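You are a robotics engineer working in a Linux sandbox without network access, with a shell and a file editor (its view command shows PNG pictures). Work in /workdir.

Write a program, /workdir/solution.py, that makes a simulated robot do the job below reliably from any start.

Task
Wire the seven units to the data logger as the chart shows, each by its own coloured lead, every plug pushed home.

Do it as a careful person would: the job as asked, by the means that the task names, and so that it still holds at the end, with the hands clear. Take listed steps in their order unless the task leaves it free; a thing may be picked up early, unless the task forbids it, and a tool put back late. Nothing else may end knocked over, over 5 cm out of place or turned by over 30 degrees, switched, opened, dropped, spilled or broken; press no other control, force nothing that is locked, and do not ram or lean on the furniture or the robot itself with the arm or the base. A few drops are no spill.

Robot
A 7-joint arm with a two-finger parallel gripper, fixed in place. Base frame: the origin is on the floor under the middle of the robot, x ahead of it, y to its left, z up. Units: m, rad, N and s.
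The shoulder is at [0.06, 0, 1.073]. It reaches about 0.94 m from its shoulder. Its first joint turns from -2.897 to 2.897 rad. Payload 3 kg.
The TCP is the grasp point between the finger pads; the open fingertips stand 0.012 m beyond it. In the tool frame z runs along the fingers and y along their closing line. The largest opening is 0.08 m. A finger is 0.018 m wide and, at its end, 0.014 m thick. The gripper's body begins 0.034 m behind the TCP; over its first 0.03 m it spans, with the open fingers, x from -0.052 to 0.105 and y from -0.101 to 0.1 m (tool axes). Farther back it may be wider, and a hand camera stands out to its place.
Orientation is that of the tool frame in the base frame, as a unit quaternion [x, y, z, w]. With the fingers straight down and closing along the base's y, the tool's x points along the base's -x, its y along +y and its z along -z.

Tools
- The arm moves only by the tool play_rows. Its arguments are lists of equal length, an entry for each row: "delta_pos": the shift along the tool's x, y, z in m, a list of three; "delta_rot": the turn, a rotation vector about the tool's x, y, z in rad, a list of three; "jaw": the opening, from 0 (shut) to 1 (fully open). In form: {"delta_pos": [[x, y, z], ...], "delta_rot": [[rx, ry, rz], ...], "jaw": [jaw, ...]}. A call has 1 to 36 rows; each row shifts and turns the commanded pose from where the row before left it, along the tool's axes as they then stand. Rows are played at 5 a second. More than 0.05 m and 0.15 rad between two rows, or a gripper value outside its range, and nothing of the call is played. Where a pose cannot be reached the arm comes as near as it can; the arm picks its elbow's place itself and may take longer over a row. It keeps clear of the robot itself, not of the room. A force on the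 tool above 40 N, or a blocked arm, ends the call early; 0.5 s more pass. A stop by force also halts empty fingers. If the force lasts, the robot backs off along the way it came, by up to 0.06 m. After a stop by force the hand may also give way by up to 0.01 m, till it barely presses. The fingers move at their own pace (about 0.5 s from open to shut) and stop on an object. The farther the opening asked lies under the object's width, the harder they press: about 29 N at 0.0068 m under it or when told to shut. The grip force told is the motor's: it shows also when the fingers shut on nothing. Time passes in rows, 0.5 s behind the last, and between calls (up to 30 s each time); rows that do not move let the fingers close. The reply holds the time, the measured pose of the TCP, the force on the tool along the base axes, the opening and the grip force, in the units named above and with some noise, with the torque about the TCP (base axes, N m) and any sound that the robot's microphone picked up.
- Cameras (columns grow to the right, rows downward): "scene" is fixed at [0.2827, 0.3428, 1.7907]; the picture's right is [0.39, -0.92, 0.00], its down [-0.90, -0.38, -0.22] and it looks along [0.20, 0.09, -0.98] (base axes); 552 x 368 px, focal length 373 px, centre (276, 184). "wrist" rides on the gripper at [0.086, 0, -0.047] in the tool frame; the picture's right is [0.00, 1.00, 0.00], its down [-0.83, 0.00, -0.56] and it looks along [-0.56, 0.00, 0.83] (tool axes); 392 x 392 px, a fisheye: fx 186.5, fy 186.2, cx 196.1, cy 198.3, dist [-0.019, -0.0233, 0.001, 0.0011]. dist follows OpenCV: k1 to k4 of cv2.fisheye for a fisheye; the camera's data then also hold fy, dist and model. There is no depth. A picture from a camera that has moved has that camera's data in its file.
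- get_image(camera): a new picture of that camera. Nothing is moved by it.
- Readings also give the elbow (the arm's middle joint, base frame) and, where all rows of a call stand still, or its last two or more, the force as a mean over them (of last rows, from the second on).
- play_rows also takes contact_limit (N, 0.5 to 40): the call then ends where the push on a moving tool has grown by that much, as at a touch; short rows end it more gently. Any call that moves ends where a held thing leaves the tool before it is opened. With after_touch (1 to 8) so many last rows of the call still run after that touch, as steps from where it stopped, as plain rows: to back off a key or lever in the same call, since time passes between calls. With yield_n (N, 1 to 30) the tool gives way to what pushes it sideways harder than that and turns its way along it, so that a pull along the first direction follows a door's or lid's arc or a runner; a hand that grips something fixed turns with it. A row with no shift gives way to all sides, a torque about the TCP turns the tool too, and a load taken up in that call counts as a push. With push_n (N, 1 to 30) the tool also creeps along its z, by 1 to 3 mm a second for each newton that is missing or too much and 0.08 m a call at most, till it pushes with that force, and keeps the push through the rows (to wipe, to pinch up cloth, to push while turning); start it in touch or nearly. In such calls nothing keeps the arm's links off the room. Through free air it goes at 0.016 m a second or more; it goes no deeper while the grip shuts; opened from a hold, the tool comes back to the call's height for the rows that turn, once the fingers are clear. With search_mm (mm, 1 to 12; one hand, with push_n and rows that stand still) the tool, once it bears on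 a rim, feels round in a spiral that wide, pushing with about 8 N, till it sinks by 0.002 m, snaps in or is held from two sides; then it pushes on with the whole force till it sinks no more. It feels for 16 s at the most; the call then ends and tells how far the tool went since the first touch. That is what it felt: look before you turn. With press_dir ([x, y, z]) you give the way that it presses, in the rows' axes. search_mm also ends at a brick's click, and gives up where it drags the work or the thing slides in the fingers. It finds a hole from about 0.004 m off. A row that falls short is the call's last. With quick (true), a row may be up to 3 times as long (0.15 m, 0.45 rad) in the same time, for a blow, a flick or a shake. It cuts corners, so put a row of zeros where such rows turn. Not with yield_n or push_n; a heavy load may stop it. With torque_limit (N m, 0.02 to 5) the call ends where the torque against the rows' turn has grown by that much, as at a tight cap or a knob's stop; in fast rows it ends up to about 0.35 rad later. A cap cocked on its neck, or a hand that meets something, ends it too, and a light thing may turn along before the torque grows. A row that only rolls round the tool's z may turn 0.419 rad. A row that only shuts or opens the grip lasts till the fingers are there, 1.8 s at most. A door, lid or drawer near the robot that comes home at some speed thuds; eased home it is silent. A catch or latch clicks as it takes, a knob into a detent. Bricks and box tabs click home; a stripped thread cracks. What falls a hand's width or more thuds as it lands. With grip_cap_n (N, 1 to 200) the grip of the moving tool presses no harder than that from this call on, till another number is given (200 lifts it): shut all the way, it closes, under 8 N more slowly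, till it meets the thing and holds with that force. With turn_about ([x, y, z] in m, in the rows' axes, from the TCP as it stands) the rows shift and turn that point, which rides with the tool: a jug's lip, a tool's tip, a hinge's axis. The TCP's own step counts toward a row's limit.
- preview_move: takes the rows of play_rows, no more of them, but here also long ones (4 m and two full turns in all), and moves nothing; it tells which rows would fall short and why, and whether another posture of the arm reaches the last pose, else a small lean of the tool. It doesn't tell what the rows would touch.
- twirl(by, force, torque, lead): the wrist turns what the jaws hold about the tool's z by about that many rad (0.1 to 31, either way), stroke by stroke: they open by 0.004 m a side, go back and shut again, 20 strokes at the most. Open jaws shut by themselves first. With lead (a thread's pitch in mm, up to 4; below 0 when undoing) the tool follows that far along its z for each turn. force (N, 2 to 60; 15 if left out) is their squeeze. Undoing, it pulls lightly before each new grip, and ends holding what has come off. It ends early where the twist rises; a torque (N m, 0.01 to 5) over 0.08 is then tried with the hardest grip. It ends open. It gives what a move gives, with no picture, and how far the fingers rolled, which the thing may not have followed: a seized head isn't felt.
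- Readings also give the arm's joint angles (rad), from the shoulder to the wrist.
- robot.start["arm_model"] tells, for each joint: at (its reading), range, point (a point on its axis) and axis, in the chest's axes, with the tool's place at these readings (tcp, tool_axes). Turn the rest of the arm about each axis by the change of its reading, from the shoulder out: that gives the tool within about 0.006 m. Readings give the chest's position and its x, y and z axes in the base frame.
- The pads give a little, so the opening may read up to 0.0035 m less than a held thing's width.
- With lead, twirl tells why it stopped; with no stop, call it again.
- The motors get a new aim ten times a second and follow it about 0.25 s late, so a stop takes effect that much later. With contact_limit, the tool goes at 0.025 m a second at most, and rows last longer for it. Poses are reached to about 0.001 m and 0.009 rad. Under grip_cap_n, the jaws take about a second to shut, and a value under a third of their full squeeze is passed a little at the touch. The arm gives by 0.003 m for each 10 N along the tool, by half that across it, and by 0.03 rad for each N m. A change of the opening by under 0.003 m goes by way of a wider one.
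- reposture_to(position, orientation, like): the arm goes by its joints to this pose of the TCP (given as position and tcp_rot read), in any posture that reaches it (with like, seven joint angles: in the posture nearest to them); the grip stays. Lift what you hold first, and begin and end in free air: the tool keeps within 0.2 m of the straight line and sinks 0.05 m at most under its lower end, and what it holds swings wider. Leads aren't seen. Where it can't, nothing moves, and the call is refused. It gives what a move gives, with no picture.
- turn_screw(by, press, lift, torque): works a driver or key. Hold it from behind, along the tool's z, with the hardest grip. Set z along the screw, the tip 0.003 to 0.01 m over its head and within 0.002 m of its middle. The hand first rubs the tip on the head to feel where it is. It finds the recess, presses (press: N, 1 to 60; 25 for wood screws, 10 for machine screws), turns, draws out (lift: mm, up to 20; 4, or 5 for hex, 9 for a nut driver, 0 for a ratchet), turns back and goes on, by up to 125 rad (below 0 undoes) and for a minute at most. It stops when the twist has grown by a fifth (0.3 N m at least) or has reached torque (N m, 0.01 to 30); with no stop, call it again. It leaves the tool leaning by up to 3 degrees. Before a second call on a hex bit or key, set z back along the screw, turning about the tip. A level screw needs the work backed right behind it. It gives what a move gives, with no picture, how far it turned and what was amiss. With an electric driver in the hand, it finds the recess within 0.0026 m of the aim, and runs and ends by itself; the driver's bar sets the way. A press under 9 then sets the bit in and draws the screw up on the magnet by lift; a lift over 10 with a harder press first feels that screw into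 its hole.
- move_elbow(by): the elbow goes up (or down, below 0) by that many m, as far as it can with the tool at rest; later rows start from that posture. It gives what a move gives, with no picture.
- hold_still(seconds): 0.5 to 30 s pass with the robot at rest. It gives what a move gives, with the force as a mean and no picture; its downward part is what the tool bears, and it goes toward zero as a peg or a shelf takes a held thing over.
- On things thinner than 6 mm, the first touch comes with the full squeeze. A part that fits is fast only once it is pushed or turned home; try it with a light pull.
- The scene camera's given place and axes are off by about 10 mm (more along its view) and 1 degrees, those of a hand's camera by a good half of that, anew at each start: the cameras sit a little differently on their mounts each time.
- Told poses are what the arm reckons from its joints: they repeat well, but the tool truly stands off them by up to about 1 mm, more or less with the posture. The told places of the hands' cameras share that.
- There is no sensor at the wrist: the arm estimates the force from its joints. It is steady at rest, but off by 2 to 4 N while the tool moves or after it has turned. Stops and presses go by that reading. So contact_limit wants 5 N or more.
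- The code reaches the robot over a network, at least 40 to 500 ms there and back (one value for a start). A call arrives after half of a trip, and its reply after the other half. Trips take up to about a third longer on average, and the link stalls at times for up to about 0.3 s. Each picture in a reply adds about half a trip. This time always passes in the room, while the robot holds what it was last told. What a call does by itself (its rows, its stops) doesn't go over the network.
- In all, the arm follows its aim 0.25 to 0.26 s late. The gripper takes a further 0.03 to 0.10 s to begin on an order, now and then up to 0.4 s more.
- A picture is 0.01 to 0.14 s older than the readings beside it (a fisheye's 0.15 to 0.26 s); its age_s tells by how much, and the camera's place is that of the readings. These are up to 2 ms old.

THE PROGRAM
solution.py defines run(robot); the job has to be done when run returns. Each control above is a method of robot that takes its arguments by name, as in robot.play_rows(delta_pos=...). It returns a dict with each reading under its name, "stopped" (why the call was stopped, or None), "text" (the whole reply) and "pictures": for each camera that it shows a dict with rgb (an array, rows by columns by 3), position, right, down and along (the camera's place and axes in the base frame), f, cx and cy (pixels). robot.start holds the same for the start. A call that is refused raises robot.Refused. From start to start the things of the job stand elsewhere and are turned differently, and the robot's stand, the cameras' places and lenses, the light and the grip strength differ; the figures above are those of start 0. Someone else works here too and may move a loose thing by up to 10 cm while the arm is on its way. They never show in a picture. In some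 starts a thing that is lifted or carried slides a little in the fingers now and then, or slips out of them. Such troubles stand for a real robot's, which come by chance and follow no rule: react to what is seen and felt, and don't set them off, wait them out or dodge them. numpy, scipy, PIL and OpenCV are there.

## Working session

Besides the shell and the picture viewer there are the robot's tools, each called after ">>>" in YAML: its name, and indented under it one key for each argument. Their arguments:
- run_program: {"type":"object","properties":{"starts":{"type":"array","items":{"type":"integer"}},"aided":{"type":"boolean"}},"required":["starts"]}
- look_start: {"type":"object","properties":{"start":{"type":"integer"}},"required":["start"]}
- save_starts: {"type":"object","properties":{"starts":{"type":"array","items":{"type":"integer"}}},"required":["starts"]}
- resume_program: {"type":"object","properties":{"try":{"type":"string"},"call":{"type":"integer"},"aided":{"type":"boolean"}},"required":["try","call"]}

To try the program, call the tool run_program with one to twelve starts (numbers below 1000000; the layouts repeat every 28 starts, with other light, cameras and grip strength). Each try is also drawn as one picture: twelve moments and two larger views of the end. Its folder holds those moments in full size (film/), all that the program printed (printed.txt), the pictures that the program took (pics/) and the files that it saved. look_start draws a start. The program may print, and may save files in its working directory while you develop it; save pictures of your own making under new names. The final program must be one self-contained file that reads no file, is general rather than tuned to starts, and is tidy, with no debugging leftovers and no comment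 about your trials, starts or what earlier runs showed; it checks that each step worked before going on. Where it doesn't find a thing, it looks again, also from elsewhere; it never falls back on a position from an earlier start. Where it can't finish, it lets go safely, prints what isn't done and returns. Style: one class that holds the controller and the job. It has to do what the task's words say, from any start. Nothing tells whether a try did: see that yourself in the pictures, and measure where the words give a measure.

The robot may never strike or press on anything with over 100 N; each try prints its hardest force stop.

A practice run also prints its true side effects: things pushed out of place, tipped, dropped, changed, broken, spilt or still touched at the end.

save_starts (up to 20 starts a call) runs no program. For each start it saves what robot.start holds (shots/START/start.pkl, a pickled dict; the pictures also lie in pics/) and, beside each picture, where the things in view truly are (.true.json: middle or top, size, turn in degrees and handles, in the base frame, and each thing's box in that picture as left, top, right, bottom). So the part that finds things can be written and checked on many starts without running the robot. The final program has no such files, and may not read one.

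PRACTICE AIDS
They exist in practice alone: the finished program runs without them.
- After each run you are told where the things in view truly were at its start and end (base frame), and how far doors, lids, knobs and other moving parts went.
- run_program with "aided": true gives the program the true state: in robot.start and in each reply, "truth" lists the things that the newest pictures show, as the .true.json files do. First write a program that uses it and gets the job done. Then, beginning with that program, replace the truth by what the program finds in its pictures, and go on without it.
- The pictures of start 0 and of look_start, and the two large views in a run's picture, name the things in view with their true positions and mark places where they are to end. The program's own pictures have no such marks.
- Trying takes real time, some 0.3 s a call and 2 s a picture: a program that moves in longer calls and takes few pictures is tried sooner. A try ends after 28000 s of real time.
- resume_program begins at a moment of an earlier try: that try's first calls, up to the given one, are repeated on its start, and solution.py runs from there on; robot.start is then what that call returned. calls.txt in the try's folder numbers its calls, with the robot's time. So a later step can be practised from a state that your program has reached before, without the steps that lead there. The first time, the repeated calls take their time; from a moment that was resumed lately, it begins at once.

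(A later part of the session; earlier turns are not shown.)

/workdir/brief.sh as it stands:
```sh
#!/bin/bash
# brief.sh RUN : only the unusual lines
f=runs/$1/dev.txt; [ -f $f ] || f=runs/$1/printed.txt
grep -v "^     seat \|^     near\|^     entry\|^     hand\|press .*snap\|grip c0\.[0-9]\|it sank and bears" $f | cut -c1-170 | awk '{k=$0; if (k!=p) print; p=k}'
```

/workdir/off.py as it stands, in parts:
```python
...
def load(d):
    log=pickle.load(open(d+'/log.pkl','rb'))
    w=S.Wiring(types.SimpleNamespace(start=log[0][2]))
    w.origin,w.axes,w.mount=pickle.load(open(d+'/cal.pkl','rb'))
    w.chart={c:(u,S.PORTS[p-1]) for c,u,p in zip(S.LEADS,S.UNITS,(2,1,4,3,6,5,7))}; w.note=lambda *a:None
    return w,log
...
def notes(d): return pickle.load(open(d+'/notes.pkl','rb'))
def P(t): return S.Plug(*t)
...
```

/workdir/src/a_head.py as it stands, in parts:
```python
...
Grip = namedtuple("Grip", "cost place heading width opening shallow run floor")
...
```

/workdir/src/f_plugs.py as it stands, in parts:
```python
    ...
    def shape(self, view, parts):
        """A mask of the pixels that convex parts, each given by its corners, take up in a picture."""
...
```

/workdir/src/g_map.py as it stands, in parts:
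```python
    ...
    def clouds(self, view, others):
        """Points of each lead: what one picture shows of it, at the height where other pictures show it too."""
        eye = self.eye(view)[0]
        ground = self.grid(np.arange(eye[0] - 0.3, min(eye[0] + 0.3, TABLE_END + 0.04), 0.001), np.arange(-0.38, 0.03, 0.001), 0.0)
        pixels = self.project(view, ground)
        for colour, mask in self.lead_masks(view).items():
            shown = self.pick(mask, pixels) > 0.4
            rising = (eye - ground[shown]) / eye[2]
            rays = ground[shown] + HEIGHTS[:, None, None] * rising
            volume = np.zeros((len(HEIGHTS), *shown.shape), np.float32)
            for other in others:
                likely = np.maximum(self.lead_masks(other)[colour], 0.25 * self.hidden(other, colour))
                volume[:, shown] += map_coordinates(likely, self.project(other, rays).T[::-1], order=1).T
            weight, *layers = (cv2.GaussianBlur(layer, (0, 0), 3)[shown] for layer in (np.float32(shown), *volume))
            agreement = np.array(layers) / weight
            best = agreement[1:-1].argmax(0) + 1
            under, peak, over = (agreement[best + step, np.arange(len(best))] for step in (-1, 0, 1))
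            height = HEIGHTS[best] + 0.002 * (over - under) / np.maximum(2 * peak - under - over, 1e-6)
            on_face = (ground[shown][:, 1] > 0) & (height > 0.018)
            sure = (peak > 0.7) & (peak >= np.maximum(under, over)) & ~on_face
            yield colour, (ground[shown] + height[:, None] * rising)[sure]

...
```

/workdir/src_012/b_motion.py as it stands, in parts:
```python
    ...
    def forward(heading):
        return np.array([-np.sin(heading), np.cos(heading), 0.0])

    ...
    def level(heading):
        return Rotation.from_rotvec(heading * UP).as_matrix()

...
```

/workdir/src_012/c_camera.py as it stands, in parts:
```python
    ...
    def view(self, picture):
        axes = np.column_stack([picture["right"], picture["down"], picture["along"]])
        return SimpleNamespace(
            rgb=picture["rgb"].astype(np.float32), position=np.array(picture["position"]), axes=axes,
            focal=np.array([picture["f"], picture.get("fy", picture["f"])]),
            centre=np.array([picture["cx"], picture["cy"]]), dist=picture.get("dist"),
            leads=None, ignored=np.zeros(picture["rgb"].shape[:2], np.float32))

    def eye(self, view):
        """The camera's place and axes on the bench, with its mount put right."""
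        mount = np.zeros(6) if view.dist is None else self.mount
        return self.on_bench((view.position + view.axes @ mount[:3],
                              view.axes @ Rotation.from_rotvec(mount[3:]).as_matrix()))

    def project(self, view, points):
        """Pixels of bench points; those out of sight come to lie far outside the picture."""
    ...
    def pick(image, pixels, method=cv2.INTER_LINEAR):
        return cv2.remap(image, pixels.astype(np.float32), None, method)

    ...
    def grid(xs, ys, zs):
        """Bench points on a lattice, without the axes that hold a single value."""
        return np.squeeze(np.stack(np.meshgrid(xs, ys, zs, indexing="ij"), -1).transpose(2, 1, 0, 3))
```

>>> run_program:
  starts: [29,35,34,33,9,11]
  aided: true

```text
start 29: the program ran to its end; ended at 712 s after 541 calls; force stops 0; side effects: none; picture: runs/016_start29/film.png
truly, at the start (base frame, m): red lead middle [0.353, 0.421, 0.745]; red plug middle [0.388, 0.557, 0.746], turned -22.0 degrees; red plug middle [0.432, 0.533, 0.746], turned -24.0 degrees; green lead middle [0.226, 0.599, 0.743]; green plug middle [0.331, 0.683, 0.746], turned -61.0 degrees; green plug middle [0.354, 0.641, 0.746], turned -62.0 degrees; yellow lead middle [0.425, 0.394, 0.744]; yellow plug middle [0.549, 0.453, 0.746], turned -75.0 degrees; yellow plug middle [0.563, 0.406, 0.746], turned -71.0 degrees; blue lead middle [0.427, 0.38, 0.744]; blue plug middle [0.471, 0.509, 0.747], turned -33.0 degrees; blue plug middle [0.513, 0.486, 0.747], turned -29.0 degrees; white lead middle [0.63, 0.186, 0.743]; white plug middle [0.741, 0.262, 0.746], turned -45.0 degrees; white plug middle [0.707, 0.296, 0.746], turned -45.0 degrees; purple lead middle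 [0.536, 0.338, 0.743]
truly, at the end (base frame, m): red lead middle [0.403, 0.543, 0.766]; red plug middle [0.594, 0.492, 0.78], turned 135.0 degrees; red plug middle [0.356, 0.73, 0.78], turned 135.0 degrees; green lead middle [0.405, 0.509, 0.758]; green plug middle [0.407, 0.676, 0.78], turned -45.0 degrees; green plug middle [0.565, 0.518, 0.78], turned -45.0 degrees; yellow lead middle [0.474, 0.448, 0.759]; yellow plug middle [0.462, 0.624, 0.78], turned -45.0 degrees; yellow plug middle [0.647, 0.439, 0.78], turned -45.0 degrees; blue lead middle [0.473, 0.431, 0.759]; blue plug middle [0.514, 0.571, 0.78], turned -45.0 degrees; blue plug middle [0.62, 0.465, 0.779], turned -45.0 degrees; white lead middle [0.643, 0.257, 0.758]; white plug middle [0.778, 0.304, 0.78], turned -45.0 degrees; white plug middle [0.699, 0.383, 0.78], turned -45.0 degrees; purple lead middle [0.667, 0.245, 0.76]
FILLED 14 draws 6 pops 0 notes 1

start 35: the program ran to its end; ended at 730 s after 540 calls; force stops 0; side effects: none; picture: runs/016_start35/film.png
truly, at the start (base frame, m): red lead middle [0.328, 0.344, 0.743]; red plug middle [0.42, 0.446, 0.746], turned -52.0 degrees; red plug middle [0.45, 0.408, 0.746], turned -52.0 degrees; green lead middle [0.324, 0.465, 0.743]; green plug middle [0.351, 0.598, 0.746], turned -22.0 degrees; green plug middle [0.396, 0.58, 0.746], turned -22.0 degrees; yellow lead middle [0.53, 0.252, 0.743]; yellow plug middle [0.641, 0.334, 0.746], turned -64.0 degrees; yellow plug middle [0.662, 0.291, 0.746], turned -64.0 degrees; blue lead middle [0.46, 0.303, 0.743]; blue plug middle [0.556, 0.401, 0.747], turned -54.0 degrees; blue plug middle [0.584, 0.362, 0.747], turned -54.0 degrees; white lead middle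 [0.529, 0.077, 0.742]; white plug middle [0.654, 0.129, 0.746], turned -57.0 degrees; white plug middle [0.627, 0.169, 0.746], turned -57.0 degrees; purple lead middle [0.589, 0.178, 0.743]
truly, at the end (base frame, m): red lead middle [0.438, 0.436, 0.765]; red plug middle [0.391, 0.624, 0.78], turned -44.0 degrees; red plug middle [0.629, 0.386, 0.78], turned -45.0 degrees; green lead middle [0.434, 0.416, 0.76]; green plug middle [0.442, 0.57, 0.78], turned -45.0 degrees; green plug middle [0.6, 0.411, 0.78], turned -46.0 degrees; yellow lead middle [0.508, 0.343, 0.761]; yellow plug middle [0.497, 0.518, 0.78], turned -45.0 degrees; yellow plug middle [0.683, 0.333, 0.78], turned -45.0 degrees; blue lead middle [0.514, 0.318, 0.757]; blue plug middle [0.55, 0.465, 0.78], turned -45.0 degrees; blue plug middle [0.656, 0.359, 0.78], turned -45.0 degrees; white lead middle [0.687, 0.144, 0.757]; white plug middle [0.814, 0.198, 0.78], turned -45.0 degrees; white plug middle [0.734, 0.277, 0.782], turned -46.0 degrees; purple lead middle [0.701, 0.14, 0.759]
FILLED 14 draws 3 pops 0 notes 1

start 34: the program ran to its end; ended at 1832 s after 1223 calls; force stops 1, the hardest at 40 N; side effects: none; picture: runs/016_start34/film.png
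truly, at the start (base frame, m): red lead middle [0.333, 0.31, 0.743]; red plug middle [0.34, 0.453, 0.746], turned -13.0 degrees; red plug middle [0.382, 0.432, 0.746], turned -11.0 degrees; green lead middle [0.246, 0.48, 0.743]; green plug middle [0.313, 0.597, 0.746], turned -40.0 degrees; green plug middle [0.35, 0.567, 0.746], turned -40.0 degrees; yellow lead middle [0.486, 0.272, 0.743]; yellow plug middle [0.594, 0.357, 0.746], turned -62.0 degrees; yellow plug middle [0.617, 0.315, 0.746], turned -62.0 degrees; blue lead middle [0.357, 0.313, 0.745]; blue plug middle [0.441, 0.422, 0.747], turned -47.0 degrees; blue plug middle [0.471, 0.386, 0.747], turned -46.0 degrees; white lead middle [0.607, 0.117, 0.743]; white plug middle [0.728, 0.179, 0.746], turned -55.0 degrees; white plug middle [0.698, 0.215, 0.746], turned -49.0 degrees; purple lead middle [0.586, 0.18, 0.744]
truly, at the end (base frame, m): red lead middle [0.413, 0.467, 0.776]; red plug middle [0.356, 0.659, 0.78], turned 136.0 degrees; red plug middle [0.593, 0.422, 0.78], turned -46.0 degrees; green lead middle [0.397, 0.452, 0.761]; green plug middle [0.407, 0.605, 0.78], turned -45.0 degrees; green plug middle [0.565, 0.447, 0.779], turned -45.0 degrees; yellow lead middle [0.47, 0.385, 0.76]; yellow plug middle [0.462, 0.554, 0.78], turned -45.0 degrees; yellow plug middle [0.647, 0.368, 0.78], turned -45.0 degrees; blue lead middle [0.465, 0.385, 0.77]; blue plug middle [0.515, 0.5, 0.78], turned -45.0 degrees; blue plug middle [0.62, 0.394, 0.78], turned -45.0 degrees; white lead middle [0.546, 0.227, 0.764]; white plug middle [0.679, 0.126, 0.749], turned 131.0 degrees; white plug middle [0.517, 0.426, 0.757], turned -164.0 degrees; purple lead middle [0.662, 0.196, 0.756]
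FILLED 12 draws 24 pops 2 notes 21

start 33: the program ran to its end; ended at 804 s after 499 calls; force stops 0; side effects: none; picture: runs/016_start33/film.png
truly, at the start (base frame, m): red lead middle [0.159, 0.459, 0.743]; red plug middle [0.261, 0.551, 0.746], turned -58.0 degrees; red plug middle [0.287, 0.511, 0.746], turned -58.0 degrees; green lead middle [0.102, 0.552, 0.743]; green plug middle [0.187, 0.657, 0.746], turned -49.0 degrees; green plug middle [0.218, 0.621, 0.746], turned -49.0 degrees; yellow lead middle [0.333, 0.32, 0.743]; yellow plug middle [0.453, 0.388, 0.746], turned -70.0 degrees; yellow plug middle [0.469, 0.343, 0.746], turned -70.0 degrees; blue lead middle [0.25, 0.383, 0.743]; blue plug middle [0.363, 0.46, 0.747], turned -66.0 degrees; blue plug middle [0.383, 0.416, 0.747], turned -66.0 degrees; white lead middle [0.516, 0.081, 0.743]; white plug middle [0.615, 0.173, 0.746], turned -39.0 degrees; white plug middle [0.578, 0.201, 0.746], turned -38.0 degrees; purple lead middle [0.442, 0.251, 0.743]
truly, at the end (base frame, m): red lead middle [0.299, 0.506, 0.761]; red plug middle [0.25, 0.695, 0.78], turned -45.0 degrees; red plug middle [0.487, 0.457, 0.78], turned -45.0 degrees; green lead middle [0.305, 0.469, 0.76]; green plug middle [0.301, 0.64, 0.78], turned -45.0 degrees; green plug middle [0.458, 0.482, 0.782], turned -45.0 degrees; yellow lead middle [0.366, 0.415, 0.76]; yellow plug middle [0.356, 0.589, 0.78], turned -45.0 degrees; yellow plug middle [0.541, 0.403, 0.78], turned -45.0 degrees; blue lead middle [0.373, 0.389, 0.756]; blue plug middle [0.408, 0.536, 0.78], turned -45.0 degrees; blue plug middle [0.514, 0.43, 0.78], turned -45.0 degrees; white lead middle [0.565, 0.201, 0.757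]; white plug middle [0.672, 0.269, 0.78], turned -45.0 degrees; white plug middle [0.593, 0.348, 0.78], turned -45.0 degrees; purple lead middle [0.579, 0.198, 0.76]
FILLED 14 draws 3 pops 0 notes 0

start 9: the program ran to its end; ended at 646 s after 479 calls; force stops 0; side effects: none; picture: runs/016_start9/film.png
truly, at the start (base frame, m): red lead middle [0.383, 0.302, 0.743]; red plug middle [0.372, 0.44, 0.746], turned -7.0 degrees; red plug middle [0.409, 0.433, 0.746], turned 2.0 degrees; green lead middle [0.159, 0.346, 0.741]; green plug middle [0.253, 0.443, 0.746], turned -54.0 degrees; green plug middle [0.281, 0.404, 0.746], turned -54.0 degrees; yellow lead middle [0.432, 0.194, 0.743]; yellow plug middle [0.527, 0.297, 0.746], turned -44.0 degrees; yellow plug middle [0.552, 0.253, 0.746], turned -52.0 degrees; blue lead middle [0.377, 0.309, 0.745]; blue plug middle [0.477, 0.403, 0.747], turned -54.0 degrees; blue plug middle [0.503, 0.362, 0.747], turned -56.0 degrees; white lead middle [0.638, 0.071, 0.743]; white plug middle [0.762, 0.124, 0.746], turned -56.0 degrees; white plug middle [0.736, 0.164, 0.746], turned -56.0 degrees; purple lead middle [0.547, 0.133, 0.743]
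truly, at the end (base frame, m): red lead middle [0.405, 0.399, 0.762]; red plug middle [0.356, 0.589, 0.78], turned -45.0 degrees; red plug middle [0.593, 0.351, 0.78], turned -46.0 degrees; green lead middle [0.402, 0.368, 0.764]; green plug middle [0.407, 0.534, 0.781], turned -45.0 degrees; green plug middle [0.565, 0.376, 0.78], turned -46.0 degrees; yellow lead middle [0.477, 0.303, 0.764]; yellow plug middle [0.462, 0.483, 0.78], turned -44.0 degrees; yellow plug middle [0.647, 0.297, 0.78], turned -45.0 degrees; blue lead middle [0.475, 0.286, 0.759]; blue plug middle [0.515, 0.429, 0.78], turned -44.0 degrees; blue plug middle [0.62, 0.324, 0.78], turned -45.0 degrees; white lead middle [0.654, 0.106, 0.757]; white plug middle [0.778, 0.163, 0.78], turned -45.0 degrees; white plug middle [0.699, 0.242, 0.78], turned -45.0 degrees; purple lead middle [0.666, 0.105, 0.76]
FILLED 14 draws 3 pops 0 notes 0

start 11: the program ran to its end; ended at 700 s after 480 calls; force stops 0; side effects: none; picture: runs/016_start11/film.png
truly, at the start (base frame, m): red lead middle [0.171, 0.388, 0.743]; red plug middle [0.284, 0.466, 0.746], turned -59.0 degrees; red plug middle [0.303, 0.428, 0.746], turned -64.0 degrees; green lead middle [0.101, 0.397, 0.744]; green plug middle [0.186, 0.512, 0.746], turned -43.0 degrees; green plug middle [0.192, 0.479, 0.746], turned -34.0 degrees; yellow lead middle [0.387, 0.181, 0.744]; yellow plug middle [0.443, 0.305, 0.746], turned -37.0 degrees; yellow plug middle [0.483, 0.28, 0.746], turned -38.0 degrees; blue lead middle [0.311, 0.248, 0.743]; blue plug middle [0.368, 0.373, 0.747], turned -34.0 degrees; blue plug middle [0.407, 0.346, 0.747], turned -34.0 degrees; white lead middle [0.588, 0.014, 0.743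]; white plug middle [0.676, 0.116, 0.746], turned -31.0 degrees; white plug middle [0.635, 0.141, 0.746], turned -31.0 degrees; purple lead middle [0.43, 0.193, 0.744]
truly, at the end (base frame, m): red lead middle [0.307, 0.428, 0.76]; red plug middle [0.25, 0.624, 0.78], turned -44.0 degrees; red plug middle [0.487, 0.386, 0.78], turned -46.0 degrees; green lead middle [0.297, 0.403, 0.761]; green plug middle [0.301, 0.57, 0.78], turned -45.0 degrees; green plug middle [0.459, 0.412, 0.78], turned -45.0 degrees; yellow lead middle [0.39, 0.358, 0.768]; yellow plug middle [0.541, 0.333, 0.78], turned 160.0 degrees; yellow plug middle [0.356, 0.518, 0.78], turned -44.0 degrees; blue lead middle [0.359, 0.341, 0.756]; blue plug middle [0.408, 0.465, 0.78], turned -45.0 degrees; blue plug middle [0.514, 0.359, 0.78], turned -45.0 degrees; white lead middle [0.557, 0.136, 0.761]; white plug middle [0.672, 0.197, 0.782], turned -45.0 degrees; white plug middle [0.593, 0.277, 0.78], turned -45.0 degrees; purple lead middle [0.559, 0.142, 0.762]
FILLED 14 draws 3 pops 0 notes 1
```

```bash
cd /workdir; for s in 29 35 33 9 11; do echo "== $s"; ./brief.sh 016_start$s | grep -v "^frame\|^order\|search.*snap" | cut -c1-125; done
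```

```text
== 29
[58] t=74 purple->port 5 at [37.9, -32.7] -28 m0.91 grip c1.2 h-2 d2 hold c1.0 h-17 d28
[83] t=110 purple->port 5 at [41.8, -31.0] 26 m0.95 grip c1.2 h1 d3 hold c1.0 h15 d28
[189] t=244 orange->12 V at [351.9, -51.1] -34 m0.90 grip c1.2 h-9 d3 hold c1.0 h-20 d28
[266] t=346 blue->CAMERA at [-186.9, -72.2] -14 m0.94 grip c17.9 h-14 d6 sh RUN20 hold c4.2 h-11 d32
[266] t=346 blue->port 3 at [-166.4, -65.3] -10 m0.92 grip c29.7 h-10 d6 sh RUN50 hold c3.1 h24 d158
   DRAW [266] t=346 blue [-166.4, -65.3] c3.1 h24 d158  to [-126.4, -80.0]
   REFIT blue [-184.1, -152.7, 13.4] m0.87
[288] t=377 blue->CAMERA at [-209.8, -88.7] 13 m0.94 grip c42.4 h39 d3 sh RUN35 hold c9.1 h-15 d25
[288] t=377 blue->port 3 at [-184.1, -152.7] 96 m0.87 grip c2.7 h79 d6 sh hold c0.6 h96 d14 fl5
[313] t=415 blue->CAMERA at [-210.5, -86.8] 21 m0.95 grip c33.5 h21 d6 sh RUN35 hold c9.9 h-7 d25
   DRAW [313] t=415 blue [-210.5, -86.8] c9.9 h-7 d25  to [-170.5, -90.0]
[382] t=505 green->FORCE at [-391.9, -59.0] 43 m0.94 grip c1.9 h17 d6 hold c1.4 h17 d28
[407] t=536 red->BEACON at [-268.6, -115.2] 21 m0.95 grip c19.7 h4 d6 sh RUN20 hold c2.5 h7 d128
[407] t=536 red->port 2 at [-258.1, -108.9] 26 m0.96 grip c17.9 h26 d6 sh RUN50 hold c2.7 h34 d136
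   DRAW [407] t=536 red [-258.1, -108.9] c2.7 h34 d136  to [-328.1, -170.0]
   REFIT red [-315.3, -90.3, 4.2] m0.12
[426] t=564 red->port 2 at [-308.8, -137.4] 96 m0.68 grip c12.3 h70 d2 hold c4.3 h-56 d25
   DRAW [426] t=564 red [-308.8, -137.4] c4.3 h-56 d25 rev to [-368.8, -120.0]
something lies in the way of the fingers at the red lead
[443] t=583 red->BEACON at [-311.2, -140.9] 75 m0.96 grip c4.4 h92 d2 hold c1.9 h69 d88 fl5
[443] t=583 red->port 2 at [-282.0, -119.1] 23 m0.95 grip c11.0 h14 d2 sh hold c1.6 h28 d76 fl6
   DRAW [443] t=583 red [-282.0, -119.1] c1.6 h28 d76 fl6  to [-372.0, -110.0]
[462] t=610 red->port 2 at [-325.7, -88.3] 1 m0.90 grip c3.8 h1 d3 sh RUN50 hold c1.4 h4 d60
[487] t=643 red->port 2 at [-315.1, -59.4] -15 m0.89 grip c9.3 h2 d6 sh hold c1.5 h-15 d68
   DRAW [487] t=643 red [-315.1, -59.4] c1.5 h-15 d68  to [-375.1, -80.0]
== 35
[86] t=113 yellow->port 4 at [11.4, -56.6] -41 m0.94 grip c1.2 h-15 d3 hold c1.0 h-29 d28
[186] t=248 green->FORCE at [-418.2, -57.5] 48 m0.95 grip None hold c1.5 h22 d32
   DRAW [186] t=248 green [-418.2, -57.5] c1.5 h22 d32  to [-418.2, -100.0]
[230] t=308 red->port 2 at [-218.3, -125.6] -6 m0.89 grip c7.0 h-6 d6 RUN35 hold c0.9 h-9 d32
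[255] t=341 red->port 2 at [-217.7, -123.0] -28 m0.82 grip c12.5 h-28 d6 RUN50 hold c1.4 h-36 d64
   DRAW [255] t=341 red [-217.7, -123.0] c1.4 h-36 d64  to [-217.7, -190.0]
[274] t=367 red->port 2 at [-191.0, -169.0] -30 m0.96 grip c1.4 h-30 d6 RUN20 hold c0.6 h-30 d9
[351] t=473 white->port 6 at [78.9, -165.3] -11 m0.93 grip c5.4 h-11 d6 RUN20 hold c0.8 h-11 d28
[351] t=473 white->SONAR at [123.3, -176.1] -12 m0.88 grip c2.4 h-37 d1 hold c1.1 h-12 d44
[376] t=507 white->port 6 at [59.6, -141.8] 41 m0.98 grip c9.2 h33 d2 hold c3.0 h67 d150
   DRAW [376] t=507 white [59.6, -141.8] c3.0 h67 d150  to [99.6, -80.0]
     search [-0.8, -8.6, 5.8]  [-0.6, -6.9, -0.2]
the white plug did not find the mouth of port 6
   REFIT white [94.8, -105.4, 11.8] m0.95
     search [0.5, -5.8, 4.3]  [-1.6, -3.3, 0.6]
     press [0.6, -5.3, 4.4]  [-0.4, -4.7, -0.1]
     regrip [0.2, 0.8, -2.0] snap [-3.7, -25.3, 4.1]
== 33
[260] t=421 green->port 1 at [-382.1, -86.2] -4 m0.91 grip c2.8 h-4 d6 RUN35 hold c0.8 h-4 d28
[285] t=459 green->port 1 at [-382.4, -67.6] 57 m0.92 grip None hold c3.1 h5 d155
   DRAW [285] t=459 green [-382.4, -67.6] c3.1 h5 d155  to [-292.4, -90.0]
   REFIT green [-305.6, -123.3, 12.3] m0.75
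[304] t=491 green->port 1 at [-305.6, -123.3] -77 m0.75 grip c7.8 h-51 d6 sh RUN50 hold c1.2 h-11 d43 fl39
   DRAW [304] t=491 green [-305.6, -123.3] c1.2 h-11 d43 fl39  to [-295.6, -190.0]
     search [1.4, -4.1, 4.2]  [0.3, -0.1, 0.0]
     press [0.8, -3.4, 4.3]  [-0.8, -1.9, -0.8]
     regrip [0.6, 0.1, -1.6] snap [-0.8, -3.6, 2.1]
[373] t=603 white->SONAR at [214.6, -122.3] 6 m0.91 grip c8.8 h23 d2 hold c1.5 h8 d64
[398] t=643 white->SONAR at [223.7, -97.3] 3 m0.96 grip c7.7 h20 d1 hold c2.7 h3 d25
   DRAW [398] t=643 white [223.7, -97.3] c2.7 h3 d25  to [183.7, -100.0]
== 9
[158] t=215 white->port 6 at [152.9, -16.1] 14 m0.96 grip None hold c1.0 h-1 d28
[183] t=248 white->port 6 at [151.3, -16.1] 6 m0.95 grip None hold c1.2 h1 d48
   DRAW [183] t=248 white [151.3, -16.1] c1.2 h1 d48  to [151.3, -80.0]
[277] t=369 red->port 2 at [-282.5, -65.3] 52 m0.96 grip None hold c6.7 h9 d25
[302] t=403 red->port 2 at [-294.2, -43.8] 58 m0.95 grip None hold c3.5 h-48 d157
   DRAW [302] t=403 red [-294.2, -43.8] c3.5 h-48 d157  to [-334.2, -80.0]
[324] t=438 red->port 2 at [-192.4, -129.4] -65 m0.82 grip c8.6 h-56 d3 sh RUN50 hold c0.9 h-59 d28
   DRAW [324] t=438 red [-192.4, -129.4] c0.9 h-59 d28  to [-152.4, -110.0]
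[447] t=604 orange->12 V at [358.0, -59.5] -36 m0.93 grip c1.2 h-10 d3 hold c1.0 h-22 d28
== 11
[239] t=350 yellow->port 4 at [-73.0, -19.7] -44 m0.89 grip None hold c6.1 h-13 d60 fl3
   DRAW [239] t=350 yellow [-73.0, -19.7] c6.1 h-13 d60 fl3  to [-43.0, -200.0]
the fingers closed to 0.0000 m on the yellow lead
[256] t=370 yellow->port 4 at [-72.8, -19.0] -44 m0.88 grip None hold c4.7 h-15 d60
   DRAW [256] t=370 yellow [-72.8, -19.0] c4.7 h-15 d60  to [-42.8, -200.0]
[300] t=436 purple->port 5 at [32.6, -73.8] -69 m0.95 grip None hold c14.1 h-23 d28
[300] t=436 purple->TRACKER at [65.6, -110.2] -69 m0.96 grip c1.5 h-43 d3 hold c1.2 h-52 d40
[350] t=511 white->SONAR at [247.9, -68.4] 14 m0.87 grip c5.9 h14 d6 RUN50 hold c1.6 h14 d56
[375] t=546 white->SONAR at [249.0, -65.6] 13 m0.89 grip c6.8 h13 d6 RUN50 hold c3.3 h4 d56
   DRAW [375] t=546 white [249.0, -65.6] c3.3 h4 d56  to [189.0, -80.0]
     search [0.7, -1.3, 1.2]  [-1.3, 2.5, 0.0]
[421] t=615 green->FORCE at [-377.6, -135.8] 2 m0.95 grip c10.8 h2 d3 sh RUN50 hold c1.2 h2 d48
[421] t=615 green->port 1 at [-349.3, -153.1] 16 m0.96 grip c2.0 h16 d6 RUN20 hold c0.8 h16 d28
```

```bash
cd /workdir && ./brief.sh 016_start34 | grep -v "^frame\|search.*snap" | cut -c1-125 | head -70
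```

```text
order ('yellow', 'purple', 'white', 'blue', 'green', 'red', 'orange') {('yellow', 'blue'): 1.0, ('yellow', 'red'): 0.3, ('pur
[158] t=246 white->port 6 at [160.3, -51.0] 35 m0.97 grip c20.1 h9 d1 hold c4.2 h-20 d187
[183] t=282 white->port 6 at [158.9, -31.6] 24 m0.97 grip c120.7 h-1 d1 hold c10.2 h-1 d56
   DRAW [183] t=282 white [158.9, -31.6] c10.2 h-1 d56  to [148.9, -80.0]
   [198] HEARD ['heard: pop']
   REFIT white [243.6, -67.6, 8.9] m0.48
[205] t=314 white->port 6 at [243.6, -67.6] -46 m0.48 grip c9.9 h-20 d6 RUN50 hold c1.1 h-23 d39 fl3
   DRAW [205] t=314 white [243.6, -67.6] c1.1 h-23 d39 fl3  to [293.6, -100.0]
something lies in the way of the fingers at the white lead
the white plug has come out of SONAR
   REFIT white [243.5, -65.1, 6.0] m0.54
[236] t=351 white->port 6 at [243.5, -65.1] -44 m0.54 grip c7.7 h-18 d6 sh RUN50 hold c3.1 h-26 d39 fl2
   DRAW [236] t=351 white [243.5, -65.1] c3.1 h-26 d39 fl2  to [303.5, -80.0]
something lies in the way of the fingers at the white lead
   REFIT white [243.5, -66.9, 8.0] m0.46
[253] t=373 white->port 6 at [243.5, -66.9] -46 m0.46 grip c8.1 h-20 d6 RUN50 hold c5.0 h-23 d39 fl3
   DRAW [253] t=373 white [243.5, -66.9] c5.0 h-23 d39 fl3  to [293.5, -100.0]
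something lies in the way of the fingers at the white lead
   REFIT white [243.6, -67.4, 8.8] m0.49
[270] t=394 white->port 6 at [243.6, -67.4] -46 m0.49 grip c7.5 h-20 d6 RUN50 hold c6.8 h-121 d154 fl27
the fingers closed to 0.0109 m on the white plug
   REFIT white [236.1, -90.2, 5.4] m0.60
[297] t=434 white->port 6 at [236.1, -90.2] -25 m0.60 grip c8.5 h-25 d2 hold c3.5 h-94 d139 fl20
   DRAW [297] t=434 white [236.1, -90.2] c3.5 h-94 d139 fl20  to [196.1, -100.0]
[316] t=469 white->port 6 at [218.8, -79.5] -48 m0.69 grip c15.9 h-31 d6 RUN50 hold c0.9 h-42 d35 fl5
[316] t=469 white->SONAR at [226.8, -111.5] -38 m0.68 grip c18.6 h-12 d6 hold c12.9 h-38 d26 fl3
   DRAW [316] t=469 white [218.8, -79.5] c0.9 h-42 d35 fl5  to [298.8, -80.0]
[435] t=654 red->port 2 at [-251.9, -115.0] 53 m0.94 grip c8.7 h44 d2 hold c2.3 h56 d112 fl19
   DRAW [435] t=654 red [-251.9, -115.0] c2.3 h56 d112 fl19  to [-331.9, -160.0]
the red cable no longer lies where it did
[448] t=671 red->port 2 at [-252.0, -115.2] 53 m0.96 grip c8.3 h45 d3 hold c4.2 h53 d108 fl21
   DRAW [448] t=671 red [-252.0, -115.2] c4.2 h53 d108 fl21  to [-332.0, -160.0]
the red cable no longer lies where it did
[461] t=689 red->port 2 at [-251.9, -115.1] 54 m0.95 grip c8.3 h45 d2 hold c4.6 h25 d25
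   DRAW [461] t=689 red [-251.9, -115.1] c4.6 h25 d25  to [-331.9, -160.0]
[480] t=717 red->BEACON at [-362.7, -159.6] 51 m0.95 grip c16.1 h77 d1 hold c2.9 h51 d25
[480] t=717 red->port 2 at [-331.4, -160.7] 41 m0.96 grip c10.4 h58 d6 RUN35 hold c2.1 h55 d100
   DRAW [480] t=717 red [-331.4, -160.7] c2.1 h55 d100  to [-371.4, -110.0]
[499] t=750 red->port 2 at [-357.4, -177.7] 96 m0.90 grip c1.1 h79 d0 hold c0.9 h96 d32
     press [-0.9, -4.2, -0.6]  [-1.6, -6.2, 2.1]
     regrip [-0.6, -8.3, -1.0]  [-1.9, -5.7, 1.3]
the red plug did not go home in port 2
   REFIT red [-82.6, -94.0, 11.9] m0.81
[540] t=813 red->BEACON at [-137.2, -96.4] 109 m0.88 grip None hold c2.8 h-31 d74 fl17
[540] t=813 red->port 2 at [-82.6, -94.0] 23 m0.81 grip c5.2 h23 d3 RUN20 hold c2.5 h-0 d67 fl15
   DRAW [540] t=813 red [-137.2, -96.4] c2.8 h-31 d74 fl17  to [-27.2, -200.0]
[562] t=847 red->BEACON at [-114.6, -77.3] 50 m0.72 grip c11.8 h25 d6 sh RUN35 hold c0.9 h42 d35 fl19
[562] t=847 red->port 2 at [-76.1, -192.0] 117 m0.93 grip c5.8 h117 d6 sh RUN35 hold c0.8 h117 d28
   DRAW [562] t=847 red [-114.6, -77.3] c0.9 h42 d35 fl19  to [-4.6, -140.0]
[584] t=880 red->BEACON at [-82.6, -188.5] 118 m0.93 grip c11.1 h109 d6 sh RUN35 hold c3.2 h-56 d44
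     search [-0.1, -6.9, 5.9]  [1.1, -1.7, -2.2]
     press [-0.1, -6.8, 5.9]  [0.4, -4.7, 1.6]
     regrip [-0.4, -0.4, -4.8] snap [-3.8, -2.5, 0.4]
[619] t=937 orange->port 7 at [256.4, -157.9] -1 m0.73 grip c10.3 h-1 d6 sh RUN50 hold c1.9 h-1 d88
   DRAW [619] t=937 orange [256.4, -157.9] c1.9 h-1 d88  to [286.4, -190.0]
[638] t=967 orange->port 7 at [242.1, -161.0] -6 m0.84 grip c6.4 h-6 d6 RUN20 hold c2.0 h-9 d28
[670] t=1012 orange->port 7 at [242.9, -159.4] -7 m0.77 grip c8.0 h-7 d6 RUN20 hold c1.4 h-7 d28
   DRAW [670] t=1012 orange [242.9, -159.4] c1.4 h-7 d28  to [272.9, -190.0]
the fingers closed to 0.0000 m on the orange lead
[687] t=1034 orange->port 7 at [236.0, -155.0] 32 m0.81 grip c5.2 h32 d6 RUN35 hold c0.7 h32 d14
   DRAW [687] t=1034 orange [236.0, -155.0] c0.7 h32 d14  to [266.0, -180.0]
[731] t=1105 white->port 6 at [240.9, -70.2] -2 m0.70 grip c8.6 h-2 d2 hold c1.9 h-39 d89 fl15
the fingers closed to 0.0112 m on the white plug
   REFIT white [276.2, -116.3, 11.0] m0.92
[753] t=1137 white->port 6 at [230.4, -71.8] -25 m0.87 grip c1.2 h-16 d3 hold c0.8 h-16 d27 fl12
[753] t=1137 white->SONAR at [276.2, -116.3] -72 m0.92 grip c12.0 h-47 d6 RUN20 hold c0.9 h-67 d31 fl23
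     search [-1.6, -2.9, 2.5]  [-2.1, -1.3, -0.4]
     press [-1.4, -2.5, 2.7]  [-0.5, -2.8, 0.6]
     regrip [-0.5, -0.3, -1.8] snap [-0.8, -4.6, -0.7]
   REFIT white [277.2, -111.7, 13.7] m0.90
```

```bash
cd /workdir && cat > sq.py <<'EOF'
# sq.py RUN a b : top views of each survey with the chosen plan
from off import *
d='runs/'+sys.argv[1]; a,b=int(sys.argv[2]),int(sys.argv[3]); xc=float(sys.argv[4]) if len(sys.argv)>4 else None
w,log=load(d); N=notes(d); ims=[]; seen=set()
for what,n,args,pose,fl in N:
    if what!='plan' or not a<=n<=b or n in seen: continue
    seen.add(n); plans=[x for x in N if x[0]=='plan' and x[1]==n]; draws=[x for x in N if x[0]=='draw' and x[1]==n]
    vs=[w.view(log[k][2]['pictures']['wrist']) for k in args[0][::3]]; p=P(args[1])
    v=min(vs,key=lambda v:abs(w.eye(v)[0][0]-p.centre[0])); x0=p.centre[0] if xc is None else xc; s=0.0009
    G=w.grid(x0+np.arange(-0.2,0.2,s),np.arange(0.03,-0.3,-s),0.005)
    im=w.pick(v.rgb,w.project(v,G),cv2.INTER_CUBIC)[...,::-1]; im=(im*110/np.median(im)).clip(0,255).astype(np.uint8).copy()
    px=lambda q:((q-G[0,0])[...,:2]*[1,-1]/s).astype(np.int32)
    for x in plans:
        p=P(x[2][1]); cv2.arrowedLine(im,tuple(px(p.centre).tolist()),tuple(px(p.centre+0.02*p.axes[:,1]).tolist()),(255,255,0),1)
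    shown=[(S.Grip(*x[2][2]),(255,0,255)) for x in draws] or [(S.Grip(*x[2][2]),(0,255,0)) for x in plans if x[2][2]]
    for q,c in shown:
        for sg in (-1,1):
            R=np.array([[sg*q.opening/2,-.009,0],[sg*(q.opening/2+.014),-.009,0],[sg*(q.opening/2+.014),.009,0],[sg*q.opening/2,.009,0]])@w.level(q.heading).T+q.place
            cv2.polylines(im,[px(R),px(R-q.run*w.forward(q.heading))],True,c,1)
    for x in draws: cv2.circle(im,tuple(px(x[2][4]).tolist()),7,(255,0,255),2)
    cv2.putText(im,f'{n} {p.colour}',(5,im.shape[0]-8),0,0.6,(0,255,255),2); ims.append(im)
C=4; ims=ims[:12]
while len(ims)%C: ims.append(ims[0]*0)
cv2.imwrite('v/a.png',np.vstack([np.hstack(ims[i:i+C]) for i in range(0,len(ims),C)]))
EOF
python3 sq.py 016_start34 90 240 0.18; grep -n "^\[" runs/016_start34/dev.txt | head -12 | cut -c1-130; grep "^order" runs/016_start34/dev.txt
```

```text
3:[58] t=87 yellow->BUMPER at [-31.3, -59.2] -16 m0.93 grip c0.0 h-16 d2 hold c0.3 h-16 d3
4:[58] t=87 yellow->port 4 at [14.8, -72.9] -17 m0.93 grip c0.0 h-17 d2 hold c0.3 h-17 d3
9:[83] t=128 yellow->port 4 at [11.4, -70.0] -44 m0.94 grip c0.5 h-27 d3 hold c0.7 h-30 d9
14:[108] t=168 purple->port 5 at [56.1, -55.1] 4 m0.92 grip c0.0 h4 d3 hold c0.3 h4 d3
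15:[108] t=168 purple->TRACKER at [104.3, -54.1] 3 m0.94 grip c0.0 h3 d3 hold c0.3 h3 d3
20:[133] t=209 purple->port 5 at [57.1, -54.0] 20 m0.94 grip c0.1 h12 d2 hold c0.3 h20 d9
26:[158] t=246 white->port 6 at [160.3, -51.0] 35 m0.97 grip c20.1 h9 d1 hold c4.2 h-20 d187
27:[158] t=246 white->SONAR at [192.9, -76.0] 22 m0.88 grip c0.5 h22 d6 hold c0.3 h22 d9
33:[183] t=282 white->port 6 at [158.9, -31.6] 24 m0.97 grip c120.7 h-1 d1 hold c10.2 h-1 d56
37:[205] t=314 white->port 6 at [243.6, -67.6] -46 m0.48 grip c9.9 h-20 d6 RUN50 hold c1.1 h-23 d39 fl3
47:[236] t=351 white->port 6 at [243.5, -65.1] -44 m0.54 grip c7.7 h-18 d6 sh RUN50 hold c3.1 h-26 d39 fl2
51:[253] t=373 white->port 6 at [243.5, -66.9] -46 m0.46 grip c8.1 h-20 d6 RUN50 hold c5.0 h-23 d39 fl3
order ('yellow', 'purple', 'white', 'blue', 'green', 'red', 'orange') {('yellow', 'blue'): 1.0, ('yellow', 'red'): 0.3, ('purple', 'white'): 1.1, ('purple', 'orange'): 1.2, ('white', 'orange'): 0.3, ('blue', 'red'): 0.4, ('green', 'red'): 1.3}
```

View /workdir/v/a.png

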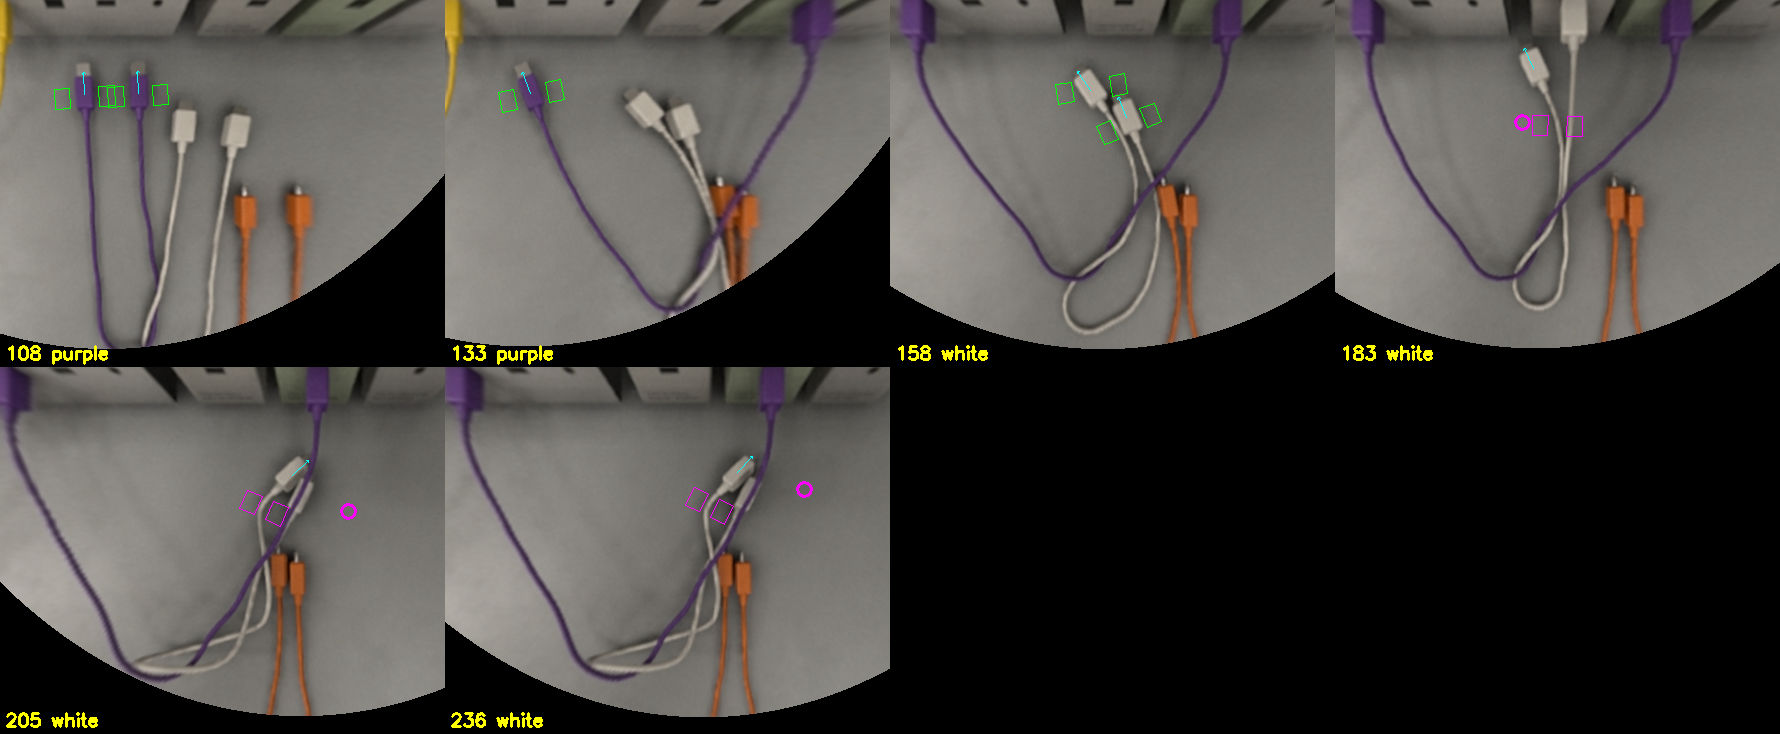

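```bash
cd /workdir && ./brief.sh 016_start34 | grep -v "^frame\|search.*snap" | cut -c1-115 | tail -n +71 | head -60; python3 sq.py 016_start34 770 1220
```

```text
[786] t=1197 white->SONAR at [277.2, -111.7] -88 m0.90 grip None hold c0.9 h-73 d30 fl27
   DRAW [786] t=1197 white [277.2, -111.7] c0.9 h-73 d30 fl27  to [320.0, -170.0]
   REFIT white [321.0, -223.4, 13.0] m0.77
     search [-2.6, -8.7, 2.6]  [-1.8, -5.8, -3.3]
the white plug did not find the mouth of SONAR
the fingers closed to 0.0112 m on the white plug
   REFIT white [261.8, -143.3, 14.8] m0.71
[860] t=1319 white->SONAR at [261.8, -143.3] -39 m0.71 grip c10.1 h-39 d2 hold c0.6 h-39 d12 fl13
   DRAW [860] t=1319 white [261.8, -143.3] c0.6 h-39 d12 fl13  to [201.8, -100.0]
the fingers closed to 0.0112 m on the white plug
   REFIT white [237.1, -58.9, 21.8] m0.42
[928] t=1414 white->SONAR at [154.0, -187.3] 163 m0.00 grip None hold c2.9 h57 d81 fl26
   DRAW [928] t=1414 white [154.0, -187.3] c2.9 h57 d81 fl26 rev to [84.0, -190.0]
   [935] HEARD ['heard: pop']
   [937] t=1433.8 stop: stopped in row 1: the force on the tool passed its limit at 40 N (the readings a [1.0, 1.8,
the white plug has come out of port 6
   REFIT red [-83.0, -186.5, 11.4] m0.93
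[964] t=1464 red->BEACON at [-83.0, -186.5] 127 m0.93 grip c12.2 h118 d2 hold c1.3 h101 d55
   DRAW [964] t=1464 red [-83.0, -186.5] c1.3 h101 d55  to [-43.0, -200.0]
   REFIT white [-78.1, -17.4, 3.4] m-0.02
[1041] t=1577 white->port 6 at [-119.1, -110.0] 63 m0.00 grip None hold c2.5 h45 d25 fl29
[1041] t=1577 white->port 6 at [82.4, -51.1] -94 m0.00 grip None hold c2.1 h-29 d81 fl41
   DRAW [1041] t=1577 white [-119.1, -110.0] c2.5 h45 d25 fl29  to [-59.1, -180.0]
[1063] t=1609 white->SONAR at [89.9, -115.3] -75 m0.95 grip None hold c1.4 h-32 d58
   DRAW [1063] t=1609 white [89.9, -115.3] c1.4 h-32 d58  to [129.9, -100.0]
[1082] t=1638 white->port 6 at [157.1, -93.6] -89 m0.82 grip None hold c1.9 h-28 d43 fl2
   DRAW [1082] t=1638 white [157.1, -93.6] c1.9 h-28 d43 fl2  to [237.1, -170.0]
the fingers closed to 0.0000 m on the white lead
[1099] t=1661 white->port 6 at [156.4, -86.2] -88 m0.87 grip None hold c2.3 h-28 d36 fl2
   DRAW [1099] t=1661 white [156.4, -86.2] c2.3 h-28 d36 fl2  to [236.4, -170.0]
something lies in the way of the fingers at the white lead
[1116] t=1682 white->port 6 at [156.5, -86.0] -89 m0.86 grip None hold c2.2 h-29 d58 fl2
   DRAW [1116] t=1682 white [156.5, -86.0] c2.2 h-29 d58 fl2  to [236.5, -170.0]
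   REFIT white [508.5, -13.6, 6.1] m0.05
   REFIT white [237.4, -238.6, 3.9] m0.46
the fingers closed to 0.0112 m on the white plug
[1192] t=1785 white->port 6 at [197.7, -151.9] 0 m0.72 grip c2.7 h0 d3 sh RUN20 hold c0.8 h-9 d28 fl2
the fingers closed to 0.0112 m on the white plug
Not done: the white lead is not plugged into port 6.
Not done: the white lead is not plugged into SONAR.
```

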